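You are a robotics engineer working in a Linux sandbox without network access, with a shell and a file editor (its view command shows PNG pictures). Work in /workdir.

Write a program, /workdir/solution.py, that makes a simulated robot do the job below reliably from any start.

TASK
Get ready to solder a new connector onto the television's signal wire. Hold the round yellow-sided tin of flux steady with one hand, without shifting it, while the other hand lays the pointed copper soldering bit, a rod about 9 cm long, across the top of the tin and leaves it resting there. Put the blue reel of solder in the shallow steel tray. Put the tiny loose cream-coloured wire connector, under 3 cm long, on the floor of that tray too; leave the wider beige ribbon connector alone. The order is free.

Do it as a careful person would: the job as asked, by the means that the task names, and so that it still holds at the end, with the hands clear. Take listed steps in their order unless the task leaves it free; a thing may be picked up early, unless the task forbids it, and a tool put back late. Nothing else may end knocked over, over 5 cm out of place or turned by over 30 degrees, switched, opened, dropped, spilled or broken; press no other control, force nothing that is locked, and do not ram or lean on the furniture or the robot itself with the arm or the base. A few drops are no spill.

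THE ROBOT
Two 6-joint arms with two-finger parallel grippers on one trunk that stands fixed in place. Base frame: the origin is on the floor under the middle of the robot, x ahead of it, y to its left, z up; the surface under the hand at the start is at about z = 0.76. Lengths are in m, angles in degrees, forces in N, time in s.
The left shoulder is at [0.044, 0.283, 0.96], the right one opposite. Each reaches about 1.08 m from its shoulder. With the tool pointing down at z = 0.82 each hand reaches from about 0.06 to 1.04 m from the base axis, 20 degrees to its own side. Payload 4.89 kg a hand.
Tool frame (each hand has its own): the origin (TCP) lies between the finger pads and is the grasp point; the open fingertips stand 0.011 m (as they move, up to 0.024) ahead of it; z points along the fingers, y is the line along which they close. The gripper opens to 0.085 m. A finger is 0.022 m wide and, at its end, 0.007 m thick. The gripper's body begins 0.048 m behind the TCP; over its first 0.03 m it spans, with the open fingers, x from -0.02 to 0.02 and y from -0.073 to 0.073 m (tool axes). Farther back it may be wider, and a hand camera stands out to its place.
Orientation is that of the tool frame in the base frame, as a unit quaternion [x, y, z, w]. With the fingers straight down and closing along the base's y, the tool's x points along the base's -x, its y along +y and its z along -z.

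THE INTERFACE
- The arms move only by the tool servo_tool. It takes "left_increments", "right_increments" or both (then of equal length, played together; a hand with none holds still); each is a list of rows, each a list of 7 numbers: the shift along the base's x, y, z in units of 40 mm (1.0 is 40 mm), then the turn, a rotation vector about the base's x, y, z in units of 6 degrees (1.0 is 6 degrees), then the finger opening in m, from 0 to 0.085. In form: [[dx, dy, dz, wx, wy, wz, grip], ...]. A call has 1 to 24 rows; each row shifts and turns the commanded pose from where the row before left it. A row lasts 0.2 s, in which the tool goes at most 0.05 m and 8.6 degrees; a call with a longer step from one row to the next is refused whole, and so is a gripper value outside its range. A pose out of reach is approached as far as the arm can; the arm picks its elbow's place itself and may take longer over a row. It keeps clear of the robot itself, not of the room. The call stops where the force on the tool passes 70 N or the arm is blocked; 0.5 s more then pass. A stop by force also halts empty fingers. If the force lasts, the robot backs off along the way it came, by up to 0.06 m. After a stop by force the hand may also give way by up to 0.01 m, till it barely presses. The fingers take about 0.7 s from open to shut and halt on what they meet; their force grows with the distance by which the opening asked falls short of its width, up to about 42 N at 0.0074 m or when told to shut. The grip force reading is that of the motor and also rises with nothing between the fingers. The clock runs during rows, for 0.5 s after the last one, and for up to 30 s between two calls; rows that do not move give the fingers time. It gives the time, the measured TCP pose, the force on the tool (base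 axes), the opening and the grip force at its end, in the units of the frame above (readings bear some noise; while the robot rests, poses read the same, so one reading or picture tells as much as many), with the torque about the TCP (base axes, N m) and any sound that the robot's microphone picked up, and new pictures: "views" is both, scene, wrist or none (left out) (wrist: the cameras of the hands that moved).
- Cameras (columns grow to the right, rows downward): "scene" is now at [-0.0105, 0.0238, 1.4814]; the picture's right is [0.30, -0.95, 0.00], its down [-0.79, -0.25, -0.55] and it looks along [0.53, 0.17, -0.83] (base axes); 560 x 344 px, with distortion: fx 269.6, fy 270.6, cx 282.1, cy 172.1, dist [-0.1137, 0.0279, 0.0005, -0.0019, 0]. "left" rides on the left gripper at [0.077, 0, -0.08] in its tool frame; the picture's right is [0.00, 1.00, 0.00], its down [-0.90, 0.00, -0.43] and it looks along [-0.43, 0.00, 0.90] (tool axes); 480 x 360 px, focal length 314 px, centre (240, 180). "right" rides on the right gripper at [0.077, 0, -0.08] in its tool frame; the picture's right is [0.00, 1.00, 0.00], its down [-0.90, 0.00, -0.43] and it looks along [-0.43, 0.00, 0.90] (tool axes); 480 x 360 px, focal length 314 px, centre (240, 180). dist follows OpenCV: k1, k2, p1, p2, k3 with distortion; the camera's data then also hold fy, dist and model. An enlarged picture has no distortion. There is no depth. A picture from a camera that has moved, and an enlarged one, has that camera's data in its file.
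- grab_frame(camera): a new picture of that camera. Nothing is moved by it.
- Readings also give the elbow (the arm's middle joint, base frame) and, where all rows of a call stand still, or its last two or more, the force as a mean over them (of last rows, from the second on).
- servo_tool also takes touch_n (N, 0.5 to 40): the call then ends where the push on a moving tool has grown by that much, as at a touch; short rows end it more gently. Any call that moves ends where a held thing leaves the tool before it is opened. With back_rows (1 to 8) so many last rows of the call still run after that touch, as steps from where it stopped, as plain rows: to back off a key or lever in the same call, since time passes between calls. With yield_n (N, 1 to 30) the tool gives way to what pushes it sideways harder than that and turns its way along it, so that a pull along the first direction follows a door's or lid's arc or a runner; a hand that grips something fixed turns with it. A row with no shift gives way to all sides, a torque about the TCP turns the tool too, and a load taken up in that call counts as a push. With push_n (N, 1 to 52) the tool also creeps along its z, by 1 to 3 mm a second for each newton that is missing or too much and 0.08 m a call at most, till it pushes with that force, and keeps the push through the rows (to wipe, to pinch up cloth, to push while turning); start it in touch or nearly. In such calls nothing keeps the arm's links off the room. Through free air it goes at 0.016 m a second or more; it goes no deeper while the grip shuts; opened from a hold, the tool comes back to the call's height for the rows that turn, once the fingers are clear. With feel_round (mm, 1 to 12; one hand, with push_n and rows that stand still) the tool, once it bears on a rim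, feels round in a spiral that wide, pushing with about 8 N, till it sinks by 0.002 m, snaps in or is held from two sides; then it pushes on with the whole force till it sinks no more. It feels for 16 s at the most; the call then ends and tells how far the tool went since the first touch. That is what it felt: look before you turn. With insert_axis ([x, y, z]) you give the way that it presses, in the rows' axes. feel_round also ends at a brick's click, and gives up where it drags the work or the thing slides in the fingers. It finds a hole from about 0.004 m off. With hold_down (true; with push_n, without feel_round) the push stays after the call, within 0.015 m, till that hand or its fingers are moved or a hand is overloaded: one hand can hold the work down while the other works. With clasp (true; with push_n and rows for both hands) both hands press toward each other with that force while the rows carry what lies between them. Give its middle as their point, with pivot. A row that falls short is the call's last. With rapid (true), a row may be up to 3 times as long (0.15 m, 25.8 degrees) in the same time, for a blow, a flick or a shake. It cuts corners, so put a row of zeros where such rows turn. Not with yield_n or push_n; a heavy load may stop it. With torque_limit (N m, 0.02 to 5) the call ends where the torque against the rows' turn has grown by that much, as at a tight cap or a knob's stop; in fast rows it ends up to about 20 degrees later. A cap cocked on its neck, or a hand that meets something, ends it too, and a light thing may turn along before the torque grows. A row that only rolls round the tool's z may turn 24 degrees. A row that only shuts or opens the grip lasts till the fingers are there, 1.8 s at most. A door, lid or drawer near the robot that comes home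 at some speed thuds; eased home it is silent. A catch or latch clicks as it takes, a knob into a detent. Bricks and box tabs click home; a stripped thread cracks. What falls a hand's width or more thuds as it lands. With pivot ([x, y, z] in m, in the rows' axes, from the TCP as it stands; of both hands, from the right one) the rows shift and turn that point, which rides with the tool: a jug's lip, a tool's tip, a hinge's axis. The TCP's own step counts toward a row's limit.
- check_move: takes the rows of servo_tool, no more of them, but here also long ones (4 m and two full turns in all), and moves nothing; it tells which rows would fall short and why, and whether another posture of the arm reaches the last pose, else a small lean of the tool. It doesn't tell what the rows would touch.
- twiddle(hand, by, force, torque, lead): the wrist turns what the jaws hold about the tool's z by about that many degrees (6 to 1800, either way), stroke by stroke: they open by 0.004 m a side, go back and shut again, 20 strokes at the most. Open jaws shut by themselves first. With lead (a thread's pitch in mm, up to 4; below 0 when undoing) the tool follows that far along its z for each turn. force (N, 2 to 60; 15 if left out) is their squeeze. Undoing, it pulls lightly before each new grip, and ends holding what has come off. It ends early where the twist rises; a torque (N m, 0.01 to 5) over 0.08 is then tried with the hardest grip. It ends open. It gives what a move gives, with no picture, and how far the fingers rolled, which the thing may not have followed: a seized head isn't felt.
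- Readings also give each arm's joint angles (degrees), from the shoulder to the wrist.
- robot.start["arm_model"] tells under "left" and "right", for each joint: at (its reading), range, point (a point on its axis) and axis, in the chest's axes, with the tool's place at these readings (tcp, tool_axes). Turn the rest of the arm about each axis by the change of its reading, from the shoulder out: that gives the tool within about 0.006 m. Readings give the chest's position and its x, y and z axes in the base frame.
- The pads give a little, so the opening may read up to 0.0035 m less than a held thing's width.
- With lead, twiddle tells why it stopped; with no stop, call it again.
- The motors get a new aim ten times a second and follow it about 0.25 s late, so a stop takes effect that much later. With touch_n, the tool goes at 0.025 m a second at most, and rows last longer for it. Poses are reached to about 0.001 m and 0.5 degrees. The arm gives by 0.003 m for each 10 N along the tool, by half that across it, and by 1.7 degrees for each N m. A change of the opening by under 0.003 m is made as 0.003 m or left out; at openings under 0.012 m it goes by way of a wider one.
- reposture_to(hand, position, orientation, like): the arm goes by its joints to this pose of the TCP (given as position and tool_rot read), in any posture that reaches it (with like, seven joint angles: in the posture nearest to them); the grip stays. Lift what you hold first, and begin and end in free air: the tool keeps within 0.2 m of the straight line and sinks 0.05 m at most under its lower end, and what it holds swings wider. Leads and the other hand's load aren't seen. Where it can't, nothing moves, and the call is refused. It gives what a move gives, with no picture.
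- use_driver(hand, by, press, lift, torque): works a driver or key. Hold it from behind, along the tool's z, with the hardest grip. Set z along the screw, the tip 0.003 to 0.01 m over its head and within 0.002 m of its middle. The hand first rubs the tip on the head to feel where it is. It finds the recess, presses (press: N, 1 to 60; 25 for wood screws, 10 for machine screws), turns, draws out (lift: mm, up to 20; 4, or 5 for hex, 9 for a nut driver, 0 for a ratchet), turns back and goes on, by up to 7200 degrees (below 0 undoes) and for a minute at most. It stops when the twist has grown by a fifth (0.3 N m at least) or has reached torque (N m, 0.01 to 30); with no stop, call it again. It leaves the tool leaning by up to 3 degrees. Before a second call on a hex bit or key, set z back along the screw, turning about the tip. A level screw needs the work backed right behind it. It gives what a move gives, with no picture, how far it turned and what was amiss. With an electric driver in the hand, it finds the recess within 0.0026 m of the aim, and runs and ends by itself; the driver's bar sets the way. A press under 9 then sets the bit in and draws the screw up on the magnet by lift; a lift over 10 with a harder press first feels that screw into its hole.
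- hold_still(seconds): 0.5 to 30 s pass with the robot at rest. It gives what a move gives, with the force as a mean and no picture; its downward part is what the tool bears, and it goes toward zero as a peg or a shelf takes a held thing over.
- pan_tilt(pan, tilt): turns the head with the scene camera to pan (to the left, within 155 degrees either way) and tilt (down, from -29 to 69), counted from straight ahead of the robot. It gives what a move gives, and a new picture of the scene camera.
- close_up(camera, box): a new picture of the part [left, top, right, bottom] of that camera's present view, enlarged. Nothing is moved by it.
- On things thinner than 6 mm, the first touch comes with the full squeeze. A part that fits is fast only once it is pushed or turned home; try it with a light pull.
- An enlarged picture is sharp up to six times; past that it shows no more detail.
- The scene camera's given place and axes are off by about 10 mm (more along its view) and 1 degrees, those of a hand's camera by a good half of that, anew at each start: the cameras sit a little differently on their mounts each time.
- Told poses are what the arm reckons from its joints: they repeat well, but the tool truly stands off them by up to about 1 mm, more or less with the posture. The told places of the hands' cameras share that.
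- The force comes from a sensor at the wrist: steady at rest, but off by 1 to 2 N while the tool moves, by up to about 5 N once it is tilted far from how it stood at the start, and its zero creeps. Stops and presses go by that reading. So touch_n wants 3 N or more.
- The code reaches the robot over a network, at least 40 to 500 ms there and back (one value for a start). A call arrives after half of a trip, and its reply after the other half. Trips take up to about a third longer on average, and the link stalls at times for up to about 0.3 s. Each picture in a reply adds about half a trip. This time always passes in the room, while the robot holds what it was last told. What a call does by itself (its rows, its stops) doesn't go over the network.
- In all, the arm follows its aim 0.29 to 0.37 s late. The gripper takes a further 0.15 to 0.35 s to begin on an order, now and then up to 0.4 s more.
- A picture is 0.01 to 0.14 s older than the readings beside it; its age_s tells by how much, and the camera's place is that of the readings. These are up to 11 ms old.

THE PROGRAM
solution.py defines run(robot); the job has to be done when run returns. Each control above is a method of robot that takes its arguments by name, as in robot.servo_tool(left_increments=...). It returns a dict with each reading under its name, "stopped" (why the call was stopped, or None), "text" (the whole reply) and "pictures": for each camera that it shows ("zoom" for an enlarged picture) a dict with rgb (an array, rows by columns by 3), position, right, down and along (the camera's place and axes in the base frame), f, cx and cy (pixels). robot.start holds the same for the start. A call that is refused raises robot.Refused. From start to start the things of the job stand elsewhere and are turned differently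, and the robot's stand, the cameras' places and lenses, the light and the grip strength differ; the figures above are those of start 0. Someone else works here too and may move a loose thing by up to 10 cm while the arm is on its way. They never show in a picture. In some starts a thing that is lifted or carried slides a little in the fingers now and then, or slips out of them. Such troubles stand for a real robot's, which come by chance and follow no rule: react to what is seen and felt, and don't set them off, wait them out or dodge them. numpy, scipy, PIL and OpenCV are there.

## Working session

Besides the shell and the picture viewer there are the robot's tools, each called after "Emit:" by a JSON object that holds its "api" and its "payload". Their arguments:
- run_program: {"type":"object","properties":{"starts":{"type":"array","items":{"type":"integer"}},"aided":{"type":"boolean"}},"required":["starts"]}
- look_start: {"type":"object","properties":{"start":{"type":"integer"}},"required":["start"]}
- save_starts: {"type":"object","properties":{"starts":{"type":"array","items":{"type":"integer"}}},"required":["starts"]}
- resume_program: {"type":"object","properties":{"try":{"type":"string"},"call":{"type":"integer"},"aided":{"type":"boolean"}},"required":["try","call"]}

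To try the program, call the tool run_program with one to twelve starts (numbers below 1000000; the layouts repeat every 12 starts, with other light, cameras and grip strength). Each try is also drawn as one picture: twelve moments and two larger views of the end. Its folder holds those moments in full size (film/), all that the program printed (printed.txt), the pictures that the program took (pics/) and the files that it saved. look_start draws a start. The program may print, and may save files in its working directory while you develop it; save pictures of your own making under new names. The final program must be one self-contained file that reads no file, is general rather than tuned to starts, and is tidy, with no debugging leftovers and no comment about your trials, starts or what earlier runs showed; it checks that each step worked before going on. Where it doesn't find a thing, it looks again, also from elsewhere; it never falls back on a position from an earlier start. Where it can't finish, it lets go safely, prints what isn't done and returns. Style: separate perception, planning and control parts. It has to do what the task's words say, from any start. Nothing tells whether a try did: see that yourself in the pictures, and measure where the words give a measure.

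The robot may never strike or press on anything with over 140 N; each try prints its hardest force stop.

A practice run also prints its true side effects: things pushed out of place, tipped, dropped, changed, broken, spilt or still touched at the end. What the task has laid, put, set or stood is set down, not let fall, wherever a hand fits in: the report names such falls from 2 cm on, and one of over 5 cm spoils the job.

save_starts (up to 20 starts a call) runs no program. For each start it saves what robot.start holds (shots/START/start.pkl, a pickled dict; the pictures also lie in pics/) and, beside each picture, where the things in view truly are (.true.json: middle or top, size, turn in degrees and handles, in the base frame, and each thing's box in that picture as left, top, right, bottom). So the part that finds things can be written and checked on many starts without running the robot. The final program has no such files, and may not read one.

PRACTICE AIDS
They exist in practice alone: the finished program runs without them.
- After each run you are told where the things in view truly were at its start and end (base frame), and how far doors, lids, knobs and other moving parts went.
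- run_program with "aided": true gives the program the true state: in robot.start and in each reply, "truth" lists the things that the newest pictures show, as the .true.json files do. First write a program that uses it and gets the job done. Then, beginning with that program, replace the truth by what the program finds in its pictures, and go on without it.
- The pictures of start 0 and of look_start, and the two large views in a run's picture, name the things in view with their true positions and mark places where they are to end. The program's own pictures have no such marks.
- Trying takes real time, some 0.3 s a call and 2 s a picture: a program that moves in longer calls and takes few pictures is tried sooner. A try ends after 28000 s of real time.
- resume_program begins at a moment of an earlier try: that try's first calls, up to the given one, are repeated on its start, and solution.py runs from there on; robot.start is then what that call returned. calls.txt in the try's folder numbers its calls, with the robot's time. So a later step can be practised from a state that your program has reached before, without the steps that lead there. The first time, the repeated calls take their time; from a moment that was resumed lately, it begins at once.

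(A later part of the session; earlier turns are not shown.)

Emit:
{"api": "run_program", "payload": {"starts": [78,79,80,81,82,83,84,85,86,87,88,89], "aided": false}}

```text
start 78: the program ran to its end; ended at 208 s after 98 calls; force stops 0; side effects: none; picture: runs/035_start78/film.png
truly, at the start (base frame, m): flux tin middle [0.559, 0.038, 0.77], turned 67.0 degrees; copper soldering bit middle [0.46, 0.118, 0.765], turned -90.0 degrees; solder reel middle [0.72, -0.012, 0.773], turned -96.0 degrees; parts tray top [0.86, -0.22, 0.763], turned -95.0 degrees; cream wire connector middle [0.571, -0.041, 0.763], turned 150.0 degrees; far socket switch middle [0.505, -0.377, 0.798], turned to -10.0 degrees (shut -10.0, open 10.0); neck board harness middle [0.566, 0.292, 0.874]; middle socket switch middle [0.467, -0.355, 0.798], turned to -10.0 degrees (shut -10.0, open 10.0); black plug adapter middle [0.449, -0.386, 0.812], turned -30.0 degrees; heat sink middle [0.566, -0.326, 0.775], turned -40.0 degrees; screw middle [0.535, -0.277, 0.762], turned -140.0 degrees; red slider middle [0.496, -0.245, 0.774], slid to -0.0 (shut 0.0, open 0.012); anode lead middle [0.683, 0.27, 0.897]; near socket switch middle [0.431, -0.334, 0.798], turned to -10.0 degrees (shut -10.0, open 10.0); orange iron plug middle [0.416, -0.36, 0.808], turned -30.0 degrees; soldering iron middle [0.5, -0.329, 0.773], turned -33.0 degrees
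truly, at the end (base frame, m): flux tin middle [0.558, 0.038, 0.77], turned 66.0 degrees; copper soldering bit middle [0.559, 0.036, 0.782], turned -91.0 degrees; solder reel middle [0.861, -0.225, 0.777], turned -93.0 degrees; parts tray top [0.86, -0.22, 0.763], turned -95.0 degrees; cream wire connector middle [0.846, -0.25, 0.767], turned 85.0 degrees; neck board harness middle [0.568, 0.293, 0.874]; red slider middle [0.496, -0.245, 0.774], slid to -0.0 (shut 0.0, open 0.012); disc capacitor middle [0.562, -0.234, 0.762], turned -70.0 degrees; disc capacitor middle [0.545, -0.223, 0.762], turned -150.0 degrees; screw middle [0.556, -0.195, 0.762], turned 100.0 degrees; black jumper wire middle [0.542, -0.228, 0.761]; disc capacitor middle [0.529, -0.229, 0.762], turned 157.0 degrees; disc capacitor middle [0.528, -0.215, 0.762], turned 180.0 degrees; tester switch middle [0.687, -0.185, 0.795], turned to -10.0 degrees (shut -10.0, open 10.0); screw middle [0.52, -0.203, 0.762], turned 131.0 degrees; screw middle [0.589, -0.176, 0.762], turned 130.0 degrees
truly, parts that move: far socket switch turns from -10 (shut) to 10 (open) degrees: -10 at the start, -10 to -10 on the way, -10 at the end; middle socket switch turns from -10 (shut) to 10 (open) degrees: -10 at the start, -10 to -10 on the way, -10 at the end; red slider slides from 0 (shut) to 12 (open) mm: -0 at the start, -0 to -0 on the way, -0 at the end; near socket switch turns from -10 (shut) to 10 (open) degrees: -10 at the start, -10 to -10 on the way, -10 at the end; tester switch turns from -10 (shut) to 10 (open) degrees: -10 at the start, -10 to -10 on the way, -10 at the end; black test button slides from 0 (shut) to 1 (open) mm: -0 at the start, -0 to -0 on the way, -0 at the end; sprung battery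 contact slides from 0 (shut) to 4 (open) mm: -0 at the start, -0 to -0 on the way, -0 at the end; bench drawer slides from 0 (shut) to 330 (open) mm: 216 at the start, 216 to 216 on the way, 216 at the end
Done.

start 79: the program ran to its end; ended at 204 s after 98 calls; force stops 0; side effects: none; picture: runs/035_start79/film.png
truly, at the start (base frame, m): flux tin middle [0.53, 0.11, 0.77], turned 53.0 degrees; copper soldering bit middle [0.51, 0.218, 0.765], turned -90.0 degrees; solder reel middle [0.757, 0.076, 0.773], turned 2.0 degrees; parts tray top [0.91, -0.12, 0.763], turned -95.0 degrees; cream wire connector middle [0.622, 0.093, 0.763], turned -173.0 degrees; far socket switch middle [0.555, -0.277, 0.798], turned to -10.0 degrees (shut -10.0, open 10.0); heat sink middle [0.616, -0.226, 0.775], turned -40.0 degrees; black plug adapter middle [0.499, -0.286, 0.812], turned -30.0 degrees; middle socket switch middle [0.517, -0.255, 0.798], turned to -10.0 degrees (shut -10.0, open 10.0); neck board harness middle [0.616, 0.392, 0.874]; screw middle [0.585, -0.177, 0.762], turned -140.0 degrees; orange iron plug middle [0.466, -0.26, 0.808], turned -30.0 degrees; soldering iron middle [0.55, -0.229, 0.773], turned -33.0 degrees; near socket switch middle [0.481, -0.234, 0.798], turned to -10.0 degrees (shut -10.0, open 10.0); screw middle [0.554, -0.177, 0.762], turned 150.0 degrees; red slider middle [0.546, -0.145, 0.774], slid to -0.0 (shut 0.0, open 0.012)
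truly, at the end (base frame, m): flux tin middle [0.53, 0.11, 0.769], turned 52.0 degrees; copper soldering bit middle [0.531, 0.11, 0.782], turned -90.0 degrees; solder reel middle [0.912, -0.125, 0.777], turned -96.0 degrees; parts tray top [0.91, -0.12, 0.763], turned -95.0 degrees; cream wire connector middle [0.895, -0.149, 0.767], turned -125.0 degrees; black plug adapter middle [0.499, -0.286, 0.812], turned -30.0 degrees; orange iron plug middle [0.466, -0.26, 0.808], turned -30.0 degrees; middle socket switch middle [0.517, -0.255, 0.798], turned to -10.0 degrees (shut -10.0, open 10.0); far socket switch middle [0.555, -0.277, 0.798], turned to -10.0 degrees (shut -10.0, open 10.0); near socket switch middle [0.481, -0.234, 0.798], turned to -10.0 degrees (shut -10.0, open 10.0); soldering iron middle [0.55, -0.229, 0.773], turned -33.0 degrees; extension board middle [0.507, -0.272, 0.778], turned -30.0 degrees; heat sink middle [0.616, -0.226, 0.775], turned -40.0 degrees; red slider middle [0.546, -0.145, 0.774], slid to -0.0 (shut 0.0, open 0.012); screw middle [0.554, -0.177, 0.762], turned 150.0 degrees; silver capacitor middle [0.511, -0.171, 0.767], turned -60.0 degrees
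truly, parts that move: far socket switch turns from -10 (shut) to 10 (open) degrees: -10 at the start, -10 to -10 on the way, -10 at the end; middle socket switch turns from -10 (shut) to 10 (open) degrees: -10 at the start, -10 to -10 on the way, -10 at the end; near socket switch turns from -10 (shut) to 10 (open) degrees: -10 at the start, -10 to -10 on the way, -10 at the end; red slider slides from 0 (shut) to 12 (open) mm: -0 at the start, -0 to -0 on the way, -0 at the end; tester switch turns from -10 (shut) to 10 (open) degrees: -10 at the start, -10 to -10 on the way, -10 at the end; black test button slides from 0 (shut) to 1 (open) mm: -0 at the start, -0 to -0 on the way, -0 at the end; sprung battery contact slides from 0 (shut) to 4 (open) mm: -0 at the start, -0 to -0 on the way, -0 at the end; bench drawer slides from 0 (shut) to 330 (open) mm: 216 at the start, 216 to 216 on the way, 216 at the end
Done.

start 80: the program ran to its end; ended at 191 s after 98 calls; force stops 0; side effects: none; picture: runs/035_start80/film.png
truly, at the start (base frame, m): flux tin middle [0.529, 0.061, 0.77], turned -86.0 degrees; copper soldering bit middle [0.51, 0.168, 0.765], turned -90.0 degrees; solder reel middle [0.711, 0.029, 0.773], turned -130.0 degrees; parts tray top [0.91, -0.17, 0.763], turned -95.0 degrees; cream wire connector middle [0.607, 0.111, 0.763], turned -106.0 degrees; neck board harness middle [0.616, 0.342, 0.874]; anode lead middle [0.733, 0.32, 0.897]; yoke harness middle [0.702, 0.367, 0.867]; TV main board middle [0.697, 0.294, 0.807], turned -57.0 degrees; opened television middle [0.694, 0.408, 0.926], turned -57.0 degrees; orange iron plug middle [0.466, -0.31, 0.808], turned -30.0 degrees; black plug adapter middle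 [0.499, -0.336, 0.812], turned -30.0 degrees; near socket switch middle [0.481, -0.284, 0.798], turned to -10.0 degrees (shut -10.0, open 10.0); middle socket switch middle [0.517, -0.305, 0.798], turned to -10.0 degrees (shut -10.0, open 10.0); red slider middle [0.546, -0.195, 0.774], slid to -0.0 (shut 0.0, open 0.012); far socket switch middle [0.555, -0.327, 0.798], turned to -10.0 degrees (shut -10.0, open 10.0)
truly, at the end (base frame, m): flux tin middle [0.529, 0.06, 0.77], turned -85.0 degrees; copper soldering bit middle [0.53, 0.06, 0.782], turned -90.0 degrees; solder reel middle [0.908, -0.173, 0.777], turned -78.0 degrees; parts tray top [0.91, -0.17, 0.763], turned -95.0 degrees; cream wire connector middle [0.895, -0.2, 0.767], turned -110.0 degrees; black plug adapter middle [0.499, -0.336, 0.812], turned -30.0 degrees; middle socket switch middle [0.517, -0.305, 0.798], turned to -10.0 degrees (shut -10.0, open 10.0); orange iron plug middle [0.466, -0.31, 0.808], turned -30.0 degrees; near socket switch middle [0.481, -0.284, 0.798], turned to -10.0 degrees (shut -10.0, open 10.0); far socket switch middle [0.555, -0.327, 0.798], turned to -10.0 degrees (shut -10.0, open 10.0); red slider middle [0.546, -0.195, 0.774], slid to -0.0 (shut 0.0, open 0.012); soldering iron middle [0.55, -0.279, 0.773], turned -33.0 degrees; slide switch middle [0.548, -0.196, 0.765], turned -4.0 degrees; silver capacitor middle [0.511, -0.221, 0.767], turned -60.0 degrees; screw middle [0.554, -0.227, 0.762], turned 150.0 degrees; heat sink middle [0.616, -0.276, 0.775], turned -40.0 degrees
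truly, parts that move: near socket switch turns from -10 (shut) to 10 (open) degrees: -10 at the start, -10 to -10 on the way, -10 at the end; middle socket switch turns from -10 (shut) to 10 (open) degrees: -10 at the start, -10 to -10 on the way, -10 at the end; red slider slides from 0 (shut) to 12 (open) mm: -0 at the start, -0 to -0 on the way, -0 at the end; far socket switch turns from -10 (shut) to 10 (open) degrees: -10 at the start, -10 to -10 on the way, -10 at the end; number 3 key slides from 0 (shut) to 1 (open) mm: -0 at the start, -0 to -0 on the way, -0 at the end; black test button slides from 0 (shut) to 1 (open) mm: -0 at the start, -0 to -0 on the way, -0 at the end; sprung battery contact slides from 0 (shut) to 4 (open) mm: -0 at the start, -0 to -0 on the way, -0 at the end; tester switch turns from -10 (shut) to 10 (open) degrees: -10 at the start, -10 to -10 on the way, -10 at the end
Done.

start 81: the program ran to its end; ended at 180 s after 98 calls; force stops 0; side effects: none; picture: runs/035_start81/film.png
truly, at the start (base frame, m): flux tin middle [0.49, 0.062, 0.769], turned 160.0 degrees; copper soldering bit middle [0.46, 0.168, 0.765], turned -90.0 degrees; solder reel middle [0.671, 0.032, 0.773], turned -138.0 degrees; parts tray top [0.86, -0.17, 0.763], turned -95.0 degrees; cream wire connector middle [0.582, -0.016, 0.763], turned -97.0 degrees; neck board harness middle [0.566, 0.342, 0.874]; iron rest middle [0.73, -0.285, 0.782], turned -2.0 degrees; anode lead middle [0.683, 0.32, 0.897]; AV line tester middle [0.7, -0.17, 0.777], turned -86.0 degrees; tester switch middle [0.687, -0.135, 0.795], turned to -10.0 degrees (shut -10.0, open 10.0); ribbon connector middle [0.591, 0.179, 0.769], turned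 -13.0 degrees; pink high-voltage wire middle [0.597, 0.16, 0.766]; TV main board middle [0.647, 0.294, 0.807], turned -57.0 degrees; heat sink middle [0.566, -0.276, 0.775], turned -40.0 degrees; white signal wire middle [0.562, 0.089, 0.765]; parts tray middle [0.86, -0.17, 0.77], turned -95.0 degrees
truly, at the end (base frame, m): flux tin middle [0.492, 0.062, 0.769], turned 158.0 degrees; copper soldering bit middle [0.491, 0.062, 0.781], turned -92.0 degrees; solder reel middle [0.857, -0.173, 0.777], turned -95.0 degrees; parts tray top [0.86, -0.17, 0.763], turned -95.0 degrees; cream wire connector middle [0.843, -0.2, 0.767], turned -110.0 degrees; far socket switch middle [0.505, -0.327, 0.798], turned to -10.0 degrees (shut -10.0, open 10.0); middle socket switch middle [0.467, -0.305, 0.798], turned to -10.0 degrees (shut -10.0, open 10.0); red slider middle [0.496, -0.195, 0.774], slid to -0.0 (shut 0.0, open 0.012); heat sink middle [0.566, -0.276, 0.775], turned -40.0 degrees; black plug adapter middle [0.449, -0.336, 0.812], turned -30.0 degrees; disc capacitor middle [0.562, -0.184, 0.762], turned -70.0 degrees; disc capacitor middle [0.545, -0.173, 0.762], turned -150.0 degrees; slide switch middle [0.498, -0.196, 0.765], turned -4.0 degrees; black jumper wire middle [0.542, -0.178, 0.761]; disc capacitor middle [0.529, -0.179, 0.762], turned 157.0 degrees; screw middle [0.504, -0.227, 0.762], turned 150.0 degrees
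truly, parts that move: tester switch turns from -10 (shut) to 10 (open) degrees: -10 at the start, -10 to -10 on the way, -10 at the end; far socket switch turns from -10 (shut) to 10 (open) degrees: -10 at the start, -10 to -10 on the way, -10 at the end; middle socket switch turns from -10 (shut) to 10 (open) degrees: -10 at the start, -10 to -10 on the way, -10 at the end; near socket switch turns from -10 (shut) to 10 (open) degrees: -10 at the start, -10 to -10 on the way, -10 at the end; red slider slides from 0 (shut) to 12 (open) mm: -0 at the start, -0 to -0 on the way, -0 at the end; black test button slides from 0 (shut) to 1 (open) mm: -0 at the start, -0 to -0 on the way, -0 at the end; sprung battery contact slides from 0 (shut) to 4 (open) mm: -0 at the start, -0 to -0 on the way, -0 at the end; bench drawer slides from 0 (shut) to 330 (open) mm: 216 at the start, 216 to 216 on the way, 216 at the end
Done.

start 82: the program ran to its end; ended at 207 s after 97 calls; force stops 0; side effects: none; picture: runs/035_start82/film.png
truly, at the start (base frame, m): flux tin middle [0.522, 0.129, 0.769], turned -22.0 degrees; copper soldering bit middle [0.46, 0.218, 0.765], turned -90.0 degrees; solder reel middle [0.664, 0.062, 0.773], turned -166.0 degrees; parts tray top [0.86, -0.12, 0.763], turned -95.0 degrees; anode lead middle [0.683, 0.37, 0.897]; yoke harness middle [0.652, 0.417, 0.867]; neck board harness middle [0.566, 0.392, 0.874]; opened television middle [0.644, 0.458, 0.926], turned -57.0 degrees; TV main board middle [0.647, 0.344, 0.807], turned -57.0 degrees; tester switch middle [0.687, -0.085, 0.795], turned to -10.0 degrees (shut -10.0, open 10.0); heat sink middle [0.566, -0.226, 0.775], turned -40.0 degrees; AV line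 tester middle [0.7, -0.12, 0.777], turned -86.0 degrees; disc capacitor middle [0.562, -0.134, 0.762], turned -70.0 degrees; screw middle [0.535, -0.177, 0.762], turned -140.0 degrees; disc capacitor middle [0.545, -0.123, 0.762], turned -150.0 degrees; black jumper wire middle [0.542, -0.128, 0.761]
truly, at the end (base frame, m): flux tin middle [0.522, 0.127, 0.77], turned -22.0 degrees; copper soldering bit middle [0.521, 0.121, 0.782], turned -92.0 degrees; solder reel middle [0.863, -0.119, 0.777], turned 100.0 degrees; parts tray top [0.86, -0.12, 0.763], turned -95.0 degrees; cream wire connector middle [0.875, -0.094, 0.767], turned 70.0 degrees; far socket switch middle [0.505, -0.277, 0.798], turned to -10.0 degrees (shut -10.0, open 10.0); black plug adapter middle [0.449, -0.286, 0.812], turned -30.0 degrees; middle socket switch middle [0.467, -0.255, 0.798], turned to -10.0 degrees (shut -10.0, open 10.0); heat sink middle [0.566, -0.226, 0.775], turned -40.0 degrees; orange iron plug middle [0.416, -0.26, 0.808], turned -30.0 degrees; near socket switch middle [0.431, -0.234, 0.798], turned to -10.0 degrees (shut -10.0, open 10.0); screw middle [0.535, -0.177, 0.762], turned -140.0 degrees; soldering iron middle [0.5, -0.229, 0.773], turned -33.0 degrees; red slider middle [0.496, -0.145, 0.774], slid to -0.0 (shut 0.0, open 0.012); screw middle [0.504, -0.177, 0.762], turned 150.0 degrees; extension board middle [0.457, -0.272, 0.778], turned -30.0 degrees
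truly, parts that move: tester switch turns from -10 (shut) to 10 (open) degrees: -10 at the start, -10 to -10 on the way, -10 at the end; far socket switch turns from -10 (shut) to 10 (open) degrees: -10 at the start, -10 to -10 on the way, -10 at the end; near socket switch turns from -10 (shut) to 10 (open) degrees: -10 at the start, -10 to -10 on the way, -10 at the end; red slider slides from 0 (shut) to 12 (open) mm: -0 at the start, -0 to -0 on the way, -0 at the end; middle socket switch turns from -10 (shut) to 10 (open) degrees: -10 at the start, -10 to -10 on the way, -10 at the end; black test button slides from 0 (shut) to 1 (open) mm: -0 at the start, -0 to -0 on the way, -0 at the end; sprung battery contact slides from 0 (shut) to 4 (open) mm: -0 at the start, -0 to -0 on the way, -0 at the end; bench drawer slides from 0 (shut) to 330 (open) mm: 216 at the start, 216 to 216 on the way, 216 at the end
Done.

start 83: the program ran to its end; ended at 199 s after 98 calls; force stops 0; side effects: none; picture: runs/035_start83/film.png
truly, at the start (base frame, m): flux tin middle [0.504, 0.058, 0.768], turned -90.0 degrees; copper soldering bit middle [0.46, 0.168, 0.765], turned -90.0 degrees; solder reel middle [0.691, 0.008, 0.773], turned 160.0 degrees; parts tray top [0.86, -0.17, 0.763], turned -95.0 degrees; cream wire connector middle [0.441, 0.061, 0.763], turned -100.0 degrees; neck board harness middle [0.566, 0.342, 0.874]; anode lead middle [0.683, 0.32, 0.897]; yoke harness middle [0.652, 0.367, 0.867]; TV main board middle [0.647, 0.294, 0.807], turned -57.0 degrees; ribbon connector middle [0.591, 0.179, 0.769], turned -13.0 degrees; pink high-voltage wire middle [0.597, 0.16, 0.766]; tester switch middle [0.687, -0.135, 0.795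], turned to -10.0 degrees (shut -10.0, open 10.0); AV line tester middle [0.7, -0.17, 0.777], turned -86.0 degrees; opened television middle [0.644, 0.408, 0.926], turned -57.0 degrees; white signal wire middle [0.562, 0.089, 0.765]; red speaker wire middle [0.544, 0.487, 0.781]
truly, at the end (base frame, m): flux tin middle [0.504, 0.059, 0.768], turned -90.0 degrees; copper soldering bit middle [0.503, 0.059, 0.781], turned -89.0 degrees; solder reel middle [0.859, -0.167, 0.777], turned 84.0 degrees; parts tray top [0.86, -0.17, 0.763], turned -95.0 degrees; cream wire connector middle [0.874, -0.142, 0.767], turned -110.0 degrees; far socket switch middle [0.505, -0.327, 0.798], turned to -10.0 degrees (shut -10.0, open 10.0); heat sink middle [0.566, -0.276, 0.775], turned -40.0 degrees; middle socket switch middle [0.467, -0.305, 0.798], turned to -10.0 degrees (shut -10.0, open 10.0); red slider middle [0.496, -0.195, 0.774], slid to -0.0 (shut 0.0, open 0.012); black plug adapter middle [0.449, -0.336, 0.812], turned -30.0 degrees; screw middle [0.535, -0.227, 0.762], turned -140.0 degrees; disc capacitor middle [0.562, -0.184, 0.762], turned -70.0 degrees; disc capacitor middle [0.545, -0.173, 0.762], turned -150.0 degrees; black jumper wire middle [0.542, -0.178, 0.761]; slide switch middle [0.498, -0.196, 0.765], turned -4.0 degrees; disc capacitor middle [0.529, -0.179, 0.762], turned 157.0 degrees
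truly, parts that move: tester switch turns from -10 (shut) to 10 (open) degrees: -10 at the start, -10 to -10 on the way, -10 at the end; red slider slides from 0 (shut) to 12 (open) mm: -0 at the start, -0 to -0 on the way, -0 at the end; black test button slides from 0 (shut) to 1 (open) mm: -0 at the start, -0 to -0 on the way, -0 at the end; sprung battery contact slides from 0 (shut) to 4 (open) mm: -0 at the start, -0 to -0 on the way, -0 at the end; bench drawer slides from 0 (shut) to 330 (open) mm: 216 at the start, 216 to 216 on the way, 216 at the end; far socket switch turns from -10 (shut) to 10 (open) degrees: -10 at the start, -10 to -10 on the way, -10 at the end; middle socket switch turns from -10 (shut) to 10 (open) degrees: -10 at the start, -10 to -10 on the way, -10 at the end
Done.

start 84: the program ran to its end; ended at 198 s after 98 calls; force stops 0; side effects: none; picture: runs/035_start84/film.png
truly, at the start (base frame, m): flux tin middle [0.483, 0.061, 0.769], turned -108.0 degrees; copper soldering bit middle [0.46, 0.168, 0.765], turned -90.0 degrees; solder reel middle [0.69, 0.036, 0.773], turned 171.0 degrees; parts tray top [0.86, -0.17, 0.763], turned -95.0 degrees; cream wire connector middle [0.502, 0.12, 0.763], turned -180.0 degrees; neck board harness middle [0.566, 0.342, 0.874]; anode lead middle [0.683, 0.32, 0.897]; yoke harness middle [0.652, 0.367, 0.867]; TV main board middle [0.647, 0.294, 0.807], turned -57.0 degrees; ribbon connector middle [0.591, 0.179, 0.769], turned -13.0 degrees; tester switch middle [0.687, -0.135, 0.795], turned to -10.0 degrees (shut -10.0, open 10.0); opened television middle [0.644, 0.408, 0.926], turned -57.0 degrees; pink high-voltage wire middle [0.597, 0.16, 0.766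]; AV line tester middle [0.7, -0.17, 0.777], turned -86.0 degrees; screw middle [0.589, -0.126, 0.762], turned 130.0 degrees; disc capacitor middle [0.562, -0.184, 0.762], turned -70.0 degrees
truly, at the end (base frame, m): flux tin middle [0.483, 0.061, 0.769], turned -108.0 degrees; copper soldering bit middle [0.483, 0.061, 0.782], turned -92.0 degrees; solder reel middle [0.857, -0.168, 0.777], turned 84.0 degrees; parts tray top [0.86, -0.17, 0.763], turned -95.0 degrees; cream wire connector middle [0.873, -0.141, 0.767], turned -140.0 degrees; far socket switch middle [0.505, -0.327, 0.798], turned to -10.0 degrees (shut -10.0, open 10.0); heat sink middle [0.566, -0.276, 0.775], turned -40.0 degrees; middle socket switch middle [0.467, -0.305, 0.798], turned to -10.0 degrees (shut -10.0, open 10.0); red slider middle [0.496, -0.195, 0.774], slid to -0.0 (shut 0.0, open 0.012); black plug adapter middle [0.449, -0.336, 0.812], turned -30.0 degrees; disc capacitor middle [0.562, -0.184, 0.762], turned -70.0 degrees; disc capacitor middle [0.545, -0.173, 0.762], turned -150.0 degrees; black jumper wire middle [0.542, -0.178, 0.761]; slide switch middle [0.498, -0.196, 0.765], turned -4.0 degrees; disc capacitor middle [0.529, -0.179, 0.762], turned 157.0 degrees; screw middle [0.504, -0.227, 0.762], turned 150.0 degrees
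truly, parts that move: tester switch turns from -10 (shut) to 10 (open) degrees: -10 at the start, -10 to -10 on the way, -10 at the end; red slider slides from 0 (shut) to 12 (open) mm: -0 at the start, -0 to -0 on the way, -0 at the end; black test button slides from 0 (shut) to 1 (open) mm: -0 at the start, -0 to -0 on the way, -0 at the end; sprung battery contact slides from 0 (shut) to 4 (open) mm: -0 at the start, -0 to -0 on the way, -0 at the end; bench drawer slides from 0 (shut) to 330 (open) mm: 216 at the start, 216 to 216 on the way, 216 at the end; far socket switch turns from -10 (shut) to 10 (open) degrees: -10 at the start, -10 to -10 on the way, -10 at the end; middle socket switch turns from -10 (shut) to 10 (open) degrees: -10 at the start, -10 to -10 on the way, -10 at the end
Done.

start 85: the program ran to its end; ended at 170 s after 98 calls; force stops 0; side effects: none; picture: runs/035_start85/film.png
truly, at the start (base frame, m): flux tin middle [0.487, 0.11, 0.769], turned -144.0 degrees; copper soldering bit middle [0.46, 0.218, 0.765], turned -90.0 degrees; solder reel middle [0.704, 0.063, 0.773], turned -100.0 degrees; parts tray top [0.86, -0.12, 0.763], turned -95.0 degrees; cream wire connector middle [0.416, 0.116, 0.763], turned 44.0 degrees; opened television middle [0.644, 0.458, 0.926], turned -57.0 degrees; anode lead middle [0.683, 0.37, 0.897]; yoke harness middle [0.652, 0.417, 0.867]; neck board harness middle [0.566, 0.392, 0.874]; black plug adapter middle [0.449, -0.286, 0.812], turned -30.0 degrees; middle socket switch middle [0.467, -0.255, 0.798], turned to -10.0 degrees (shut -10.0, open 10.0); red slider middle [0.496, -0.145, 0.774], slid to -0.0 (shut 0.0, open 0.012); far socket switch middle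 [0.505, -0.277, 0.798], turned to -10.0 degrees (shut -10.0, open 10.0); orange iron plug middle [0.416, -0.26, 0.808], turned -30.0 degrees; near socket switch middle [0.431, -0.234, 0.798], turned to -10.0 degrees (shut -10.0, open 10.0); TV main board middle [0.647, 0.344, 0.807], turned -57.0 degrees
truly, at the end (base frame, m): flux tin middle [0.486, 0.109, 0.769], turned -143.0 degrees; copper soldering bit middle [0.488, 0.109, 0.782], turned -91.0 degrees; solder reel middle [0.858, -0.123, 0.777], turned -92.0 degrees; parts tray top [0.86, -0.12, 0.763], turned -95.0 degrees; cream wire connector middle [0.843, -0.149, 0.767], turned 55.0 degrees; far socket switch middle [0.505, -0.277, 0.798], turned to -10.0 degrees (shut -10.0, open 10.0); black plug adapter middle [0.449, -0.286, 0.812], turned -30.0 degrees; middle socket switch middle [0.467, -0.255, 0.798], turned to -10.0 degrees (shut -10.0, open 10.0); heat sink middle [0.566, -0.226, 0.775], turned -40.0 degrees; orange iron plug middle [0.416, -0.26, 0.808], turned -30.0 degrees; near socket switch middle [0.431, -0.234, 0.798], turned to -10.0 degrees (shut -10.0, open 10.0); soldering iron middle [0.5, -0.229, 0.773], turned -33.0 degrees; red slider middle [0.496, -0.145, 0.774], slid to -0.0 (shut 0.0, open 0.012); screw middle [0.504, -0.177, 0.762], turned 150.0 degrees; extension board middle [0.457, -0.272, 0.778], turned -30.0 degrees; disc capacitor middle [0.562, -0.134, 0.762], turned -70.0 degrees
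truly, parts that move: middle socket switch turns from -10 (shut) to 10 (open) degrees: -10 at the start, -10 to -10 on the way, -10 at the end; red slider slides from 0 (shut) to 12 (open) mm: -0 at the start, -0 to -0 on the way, -0 at the end; far socket switch turns from -10 (shut) to 10 (open) degrees: -10 at the start, -10 to -10 on the way, -10 at the end; near socket switch turns from -10 (shut) to 10 (open) degrees: -10 at the start, -10 to -10 on the way, -10 at the end; tester switch turns from -10 (shut) to 10 (open) degrees: -10 at the start, -10 to -10 on the way, -10 at the end; black test button slides from 0 (shut) to 1 (open) mm: -0 at the start, -0 to -0 on the way, -0 at the end; sprung battery contact slides from 0 (shut) to 4 (open) mm: -0 at the start, -0 to -0 on the way, -0 at the end; bench drawer slides from 0 (shut) to 330 (open) mm: 216 at the start, 216 to 216 on the way, 216 at the end
Done.

start 86: the program ran to its end; ended at 403 s after 191 calls; force stops 0; side effects: none; picture: runs/035_start86/film.png
truly, at the start (base frame, m): flux tin middle [0.481, 0.026, 0.77], turned -14.0 degrees; copper soldering bit middle [0.46, 0.118, 0.765], turned -90.0 degrees; solder reel middle [0.673, -0.029, 0.773], turned 104.0 degrees; parts tray top [0.86, -0.22, 0.763], turned -95.0 degrees; cream wire connector middle [0.596, -0.006, 0.763], turned 90.0 degrees; anode lead middle [0.683, 0.27, 0.897]; neck board harness middle [0.566, 0.292, 0.874]; yoke harness middle [0.652, 0.317, 0.867]; ribbon connector middle [0.591, 0.129, 0.769], turned -13.0 degrees; TV main board middle [0.647, 0.244, 0.807], turned -57.0 degrees; pink high-voltage wire middle [0.597, 0.11, 0.766]; white signal wire middle [0.562, 0.039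, 0.765]; heat sink middle [0.566, -0.326, 0.775], turned -40.0 degrees; iron rest middle [0.73, -0.335, 0.782], turned -2.0 degrees; opened television middle [0.644, 0.358, 0.926], turned -57.0 degrees; black plug adapter middle [0.449, -0.386, 0.812], turned -30.0 degrees
truly, at the end (base frame, m): flux tin middle [0.481, 0.026, 0.77], turned -15.0 degrees; copper soldering bit middle [0.481, 0.027, 0.783], turned -91.0 degrees; solder reel middle [0.857, -0.224, 0.777], turned 100.0 degrees; parts tray top [0.86, -0.22, 0.763], turned -95.0 degrees; cream wire connector middle [0.869, -0.193, 0.767], turned 70.0 degrees; neck board harness middle [0.566, 0.292, 0.874]; red slider middle [0.496, -0.245, 0.774], slid to -0.0 (shut 0.0, open 0.012); disc capacitor middle [0.562, -0.234, 0.762], turned -70.0 degrees; disc capacitor middle [0.545, -0.223, 0.762], turned -150.0 degrees; screw middle [0.556, -0.195, 0.762], turned 100.0 degrees; black jumper wire middle [0.542, -0.228, 0.761]; disc capacitor middle [0.529, -0.229, 0.762], turned 157.0 degrees; disc capacitor middle [0.528, -0.215, 0.762], turned 180.0 degrees; tester switch middle [0.687, -0.185, 0.795], turned to -10.0 degrees (shut -10.0, open 10.0); screw middle [0.52, -0.203, 0.762], turned 131.0 degrees; screw middle [0.589, -0.176, 0.762], turned 130.0 degrees
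truly, parts that move: tester switch turns from -10 (shut) to 10 (open) degrees: -10 at the start, -10 to -10 on the way, -10 at the end; red slider slides from 0 (shut) to 12 (open) mm: -0 at the start, -0 to -0 on the way, -0 at the end; black test button slides from 0 (shut) to 1 (open) mm: -0 at the start, -0 to -0 on the way, -0 at the end; sprung battery contact slides from 0 (shut) to 4 (open) mm: -0 at the start, -0 to -0 on the way, -0 at the end; remote battery spring slides from 0 (shut) to 4 (open) mm: 1.3 at the start, 1.3 to 1.3 on the way, 1.3 at the end; bench drawer slides from 0 (shut) to 330 (open) mm: 216 at the start, 216 to 216 on the way, 216 at the end
Setback: the held thing slipped out of the fingers.
Setback: the held thing slipped out of the fingers.
Done.

start 87: the program ran to its end; ended at 256 s after 140 calls; force stops 0; side effects: none; picture: runs/035_start87/film.png
truly, at the start (base frame, m): flux tin middle [0.483, 0.061, 0.769], turned 31.0 degrees; copper soldering bit middle [0.46, 0.168, 0.765], turned -90.0 degrees; solder reel middle [0.703, 0.029, 0.773], turned 90.0 degrees; parts tray top [0.86, -0.17, 0.763], turned -95.0 degrees; anode lead middle [0.683, 0.32, 0.897]; yoke harness middle [0.652, 0.367, 0.867]; neck board harness middle [0.566, 0.342, 0.874]; opened television middle [0.644, 0.408, 0.926], turned -57.0 degrees; TV main board middle [0.647, 0.294, 0.807], turned -57.0 degrees; ribbon connector middle [0.591, 0.179, 0.769], turned -13.0 degrees; pink high-voltage wire middle [0.597, 0.16, 0.766]; red speaker wire middle [0.544, 0.487, 0.781]; inner mains lead middle [0.659, 0.515, 0.775]; red slider middle [0.496, -0.195, 0.774], slid to -0.0 (shut 0.0, open 0.012); screw middle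 [0.521, -0.115, 0.762], turned -170.0 degrees; disc capacitor middle [0.528, -0.165, 0.762], turned 180.0 degrees
truly, at the end (base frame, m): flux tin middle [0.482, 0.06, 0.769], turned 31.0 degrees; copper soldering bit middle [0.484, 0.058, 0.782], turned -89.0 degrees; solder reel middle [0.86, -0.17, 0.777], turned 84.0 degrees; parts tray top [0.86, -0.17, 0.763], turned -95.0 degrees; cream wire connector middle [0.875, -0.143, 0.767], turned -110.0 degrees; far socket switch middle [0.505, -0.327, 0.798], turned to -10.0 degrees (shut -10.0, open 10.0); middle socket switch middle [0.467, -0.305, 0.798], turned to -10.0 degrees (shut -10.0, open 10.0); heat sink middle [0.566, -0.276, 0.775], turned -40.0 degrees; red slider middle [0.496, -0.195, 0.774], slid to -0.0 (shut 0.0, open 0.012); black plug adapter middle [0.449, -0.336, 0.812], turned -30.0 degrees; screw middle [0.535, -0.227, 0.762], turned -140.0 degrees; disc capacitor middle [0.562, -0.184, 0.762], turned -70.0 degrees; disc capacitor middle [0.545, -0.173, 0.762], turned -150.0 degrees; slide switch middle [0.498, -0.196, 0.765], turned -4.0 degrees; black jumper wire middle [0.542, -0.178, 0.761]; disc capacitor middle [0.529, -0.179, 0.762], turned 157.0 degrees
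truly, parts that move: red slider slides from 0 (shut) to 12 (open) mm: -0 at the start, -0 to -0 on the way, -0 at the end; far socket switch turns from -10 (shut) to 10 (open) degrees: -10 at the start, -10 to -10 on the way, -10 at the end; middle socket switch turns from -10 (shut) to 10 (open) degrees: -10 at the start, -10 to -10 on the way, -10 at the end; tester switch turns from -10 (shut) to 10 (open) degrees: -10 at the start, -10 to -10 on the way, -10 at the end; black test button slides from 0 (shut) to 1 (open) mm: -0 at the start, -0 to -0 on the way, -0 at the end; sprung battery contact slides from 0 (shut) to 4 (open) mm: -0 at the start, -0 to -0 on the way, -0 at the end; bench drawer slides from 0 (shut) to 330 (open) mm: 216 at the start, 216 to 216 on the way, 216 at the end; red power key slides from 0 (shut) to 1 (open) mm: -0 at the start, -0 to -0 on the way, -0 at the end
Setback: the reel of solder is not where it should be.
Done.

start 88: the program ran to its end; ended at 176 s after 98 calls; force stops 0; side effects: none; picture: runs/035_start88/film.png
truly, at the start (base frame, m): flux tin middle [0.504, 0.084, 0.769], turned 97.0 degrees; copper soldering bit middle [0.51, 0.168, 0.765], turned -90.0 degrees; solder reel middle [0.729, 0.024, 0.773], turned -154.0 degrees; parts tray top [0.91, -0.17, 0.763], turned -95.0 degrees; cream wire connector middle [0.579, 0.011, 0.763], turned -110.0 degrees; anode lead middle [0.733, 0.32, 0.897]; neck board harness middle [0.616, 0.342, 0.874]; yoke harness middle [0.702, 0.367, 0.867]; TV main board middle [0.697, 0.294, 0.807], turned -57.0 degrees; ribbon connector middle [0.641, 0.179, 0.769], turned -13.0 degrees; pink high-voltage wire middle [0.647, 0.16, 0.766];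 heat sink middle [0.616, -0.276, 0.775], turned -40.0 degrees; opened television middle [0.694, 0.408, 0.926], turned -57.0 degrees; black plug adapter middle [0.499, -0.336, 0.812], turned -30.0 degrees; tester switch middle [0.737, -0.135, 0.795], turned to -10.0 degrees (shut -10.0, open 10.0); iron rest middle [0.78, -0.285, 0.782], turned -2.0 degrees
truly, at the end (base frame, m): flux tin middle [0.505, 0.085, 0.769], turned 99.0 degrees; copper soldering bit middle [0.504, 0.087, 0.781], turned -88.0 degrees; solder reel middle [0.907, -0.167, 0.777], turned 89.0 degrees; parts tray top [0.91, -0.17, 0.763], turned -95.0 degrees; cream wire connector middle [0.922, -0.142, 0.767], turned -110.0 degrees; black plug adapter middle [0.499, -0.336, 0.812], turned -30.0 degrees; middle socket switch middle [0.517, -0.305, 0.798], turned to -10.0 degrees (shut -10.0, open 10.0); orange iron plug middle [0.466, -0.31, 0.808], turned -30.0 degrees; near socket switch middle [0.481, -0.284, 0.798], turned to -10.0 degrees (shut -10.0, open 10.0); far socket switch middle [0.555, -0.327, 0.798], turned to -10.0 degrees (shut -10.0, open 10.0); red slider middle [0.546, -0.195, 0.774], slid to -0.0 (shut 0.0, open 0.012); soldering iron middle [0.55, -0.279, 0.773], turned -33.0 degrees; slide switch middle [0.548, -0.196, 0.765], turned -4.0 degrees; silver capacitor middle [0.511, -0.221, 0.767], turned -60.0 degrees; screw middle [0.554, -0.227, 0.762], turned 150.0 degrees; heat sink middle [0.616, -0.276, 0.775], turned -40.0 degrees
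truly, parts that move: tester switch turns from -10 (shut) to 10 (open) degrees: -10 at the start, -10 to -10 on the way, -10 at the end; red slider slides from 0 (shut) to 12 (open) mm: -0 at the start, -0 to -0 on the way, -0 at the end; number 3 key slides from 0 (shut) to 1 (open) mm: -0 at the start, -0 to -0 on the way, -0 at the end; black test button slides from 0 (shut) to 1 (open) mm: -0 at the start, -0 to -0 on the way, -0 at the end; sprung battery contact slides from 0 (shut) to 4 (open) mm: -0 at the start, -0 to -0 on the way, -0 at the end; bench drawer slides from 0 (shut) to 330 (open) mm: 216 at the start, 216 to 216 on the way, 216 at the end; remote battery spring slides from 0 (shut) to 4 (open) mm: 1.3 at the start, 1.3 to 1.3 on the way, 1.3 at the end; middle socket switch turns from -10 (shut) to 10 (open) degrees: -10 at the start, -10 to -10 on the way, -10 at the end
Done.

start 89: the program ran to its end; ended at 182 s after 97 calls; force stops 0; side effects: none; picture: runs/035_start89/film.png
truly, at the start (base frame, m): flux tin middle [0.534, 0.058, 0.769], turned -128.0 degrees; copper soldering bit middle [0.51, 0.168, 0.765], turned -90.0 degrees; solder reel middle [0.74, 0.034, 0.773], turned 176.0 degrees; parts tray top [0.91, -0.17, 0.763], turned -95.0 degrees; cream wire connector middle [0.649, 0.018, 0.763], turned -37.0 degrees; heat sink middle [0.616, -0.276, 0.775], turned -40.0 degrees; neck board harness middle [0.616, 0.342, 0.874]; far socket switch middle [0.555, -0.327, 0.798], turned to -10.0 degrees (shut -10.0, open 10.0); screw middle [0.585, -0.227, 0.762], turned -140.0 degrees; disc capacitor middle [0.612, -0.184, 0.762], turned -70.0 degrees; red slider middle [0.546, -0.195, 0.774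], slid to -0.0 (shut 0.0, open 0.012); black jumper wire middle [0.592, -0.178, 0.761]; disc capacitor middle [0.595, -0.173, 0.762], turned -150.0 degrees; disc capacitor middle [0.579, -0.179, 0.762], turned 157.0 degrees; screw middle [0.554, -0.227, 0.762], turned 150.0 degrees; slide switch middle [0.548, -0.196, 0.765], turned -4.0 degrees
truly, at the end (base frame, m): flux tin middle [0.533, 0.057, 0.769], turned -127.0 degrees; copper soldering bit middle [0.534, 0.056, 0.782], turned -89.0 degrees; solder reel middle [0.907, -0.167, 0.777], turned 84.0 degrees; parts tray top [0.91, -0.17, 0.763], turned -95.0 degrees; cream wire connector middle [0.923, -0.14, 0.767], turned 70.0 degrees; black plug adapter middle [0.499, -0.336, 0.812], turned -30.0 degrees; middle socket switch middle [0.517, -0.305, 0.798], turned to -10.0 degrees (shut -10.0, open 10.0); orange iron plug middle [0.466, -0.31, 0.808], turned -30.0 degrees; near socket switch middle [0.481, -0.284, 0.798], turned to -10.0 degrees (shut -10.0, open 10.0); far socket switch middle [0.555, -0.327, 0.798], turned to -10.0 degrees (shut -10.0, open 10.0); red slider middle [0.546, -0.195, 0.774], slid to -0.0 (shut 0.0, open 0.012); soldering iron middle [0.55, -0.279, 0.773], turned -33.0 degrees; slide switch middle [0.548, -0.196, 0.765], turned -4.0 degrees; silver capacitor middle [0.511, -0.221, 0.767], turned -60.0 degrees; screw middle [0.554, -0.227, 0.762], turned 150.0 degrees; heat sink middle [0.616, -0.276, 0.775], turned -40.0 degrees
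truly, parts that move: far socket switch turns from -10 (shut) to 10 (open) degrees: -10 at the start, -10 to -10 on the way, -10 at the end; red slider slides from 0 (shut) to 12 (open) mm: -0 at the start, -0 to -0 on the way, -0 at the end; number 3 key slides from 0 (shut) to 1 (open) mm: -0 at the start, -0 to -0 on the way, -0 at the end; black test button slides from 0 (shut) to 1 (open) mm: -0 at the start, -0 to -0 on the way, -0 at the end; tester switch turns from -10 (shut) to 10 (open) degrees: -10 at the start, -10 to -10 on the way, -10 at the end; sprung battery contact slides from 0 (shut) to 4 (open) mm: -0 at the start, -0 to -0 on the way, -0 at the end; bench drawer slides from 0 (shut) to 330 (open) mm: 216 at the start, 216 to 216 on the way, 216 at the end; middle socket switch turns from -10 (shut) to 10 (open) degrees: -10 at the start, -10 to -10 on the way, -10 at the end
Done.
```

```bash
cd /workdir && cmp solution.py dev/solution_035.py && echo same && wc -l solution.py && ls runs | tail -15 && cat runs/035_start86/printed.txt | tail -40
```

```text
same
1342 solution.py
034_start75
034_start76
034_start77
035_start78
035_start79
035_start80
035_start81
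035_start82
035_start83
035_start84
035_start85
035_start86
035_start87
035_start88
035_start89
Setback: the held thing slipped out of the fingers.
Setback: the held thing slipped out of the fingers.
Done.
```

```bash
cd /workdir && ls runs/035_start86 && for s in 78 79 80 81 82 83 84 85 86 87 88 89; do echo "== $s"; cat runs/035_start$s/printed.txt; done
```

```text
calls.txt
film
film.png
pics
printed.txt
solution.py
== 78
Done.
== 79
Done.
== 80
Done.
== 81
Done.
== 82
Done.
== 83
Done.
== 84
Done.
== 85
Done.
== 86
Setback: the held thing slipped out of the fingers.
Setback: the held thing slipped out of the fingers.
Done.
== 87
Setback: the reel of solder is not where it should be.
Done.
== 88
Done.
== 89
Done.
```

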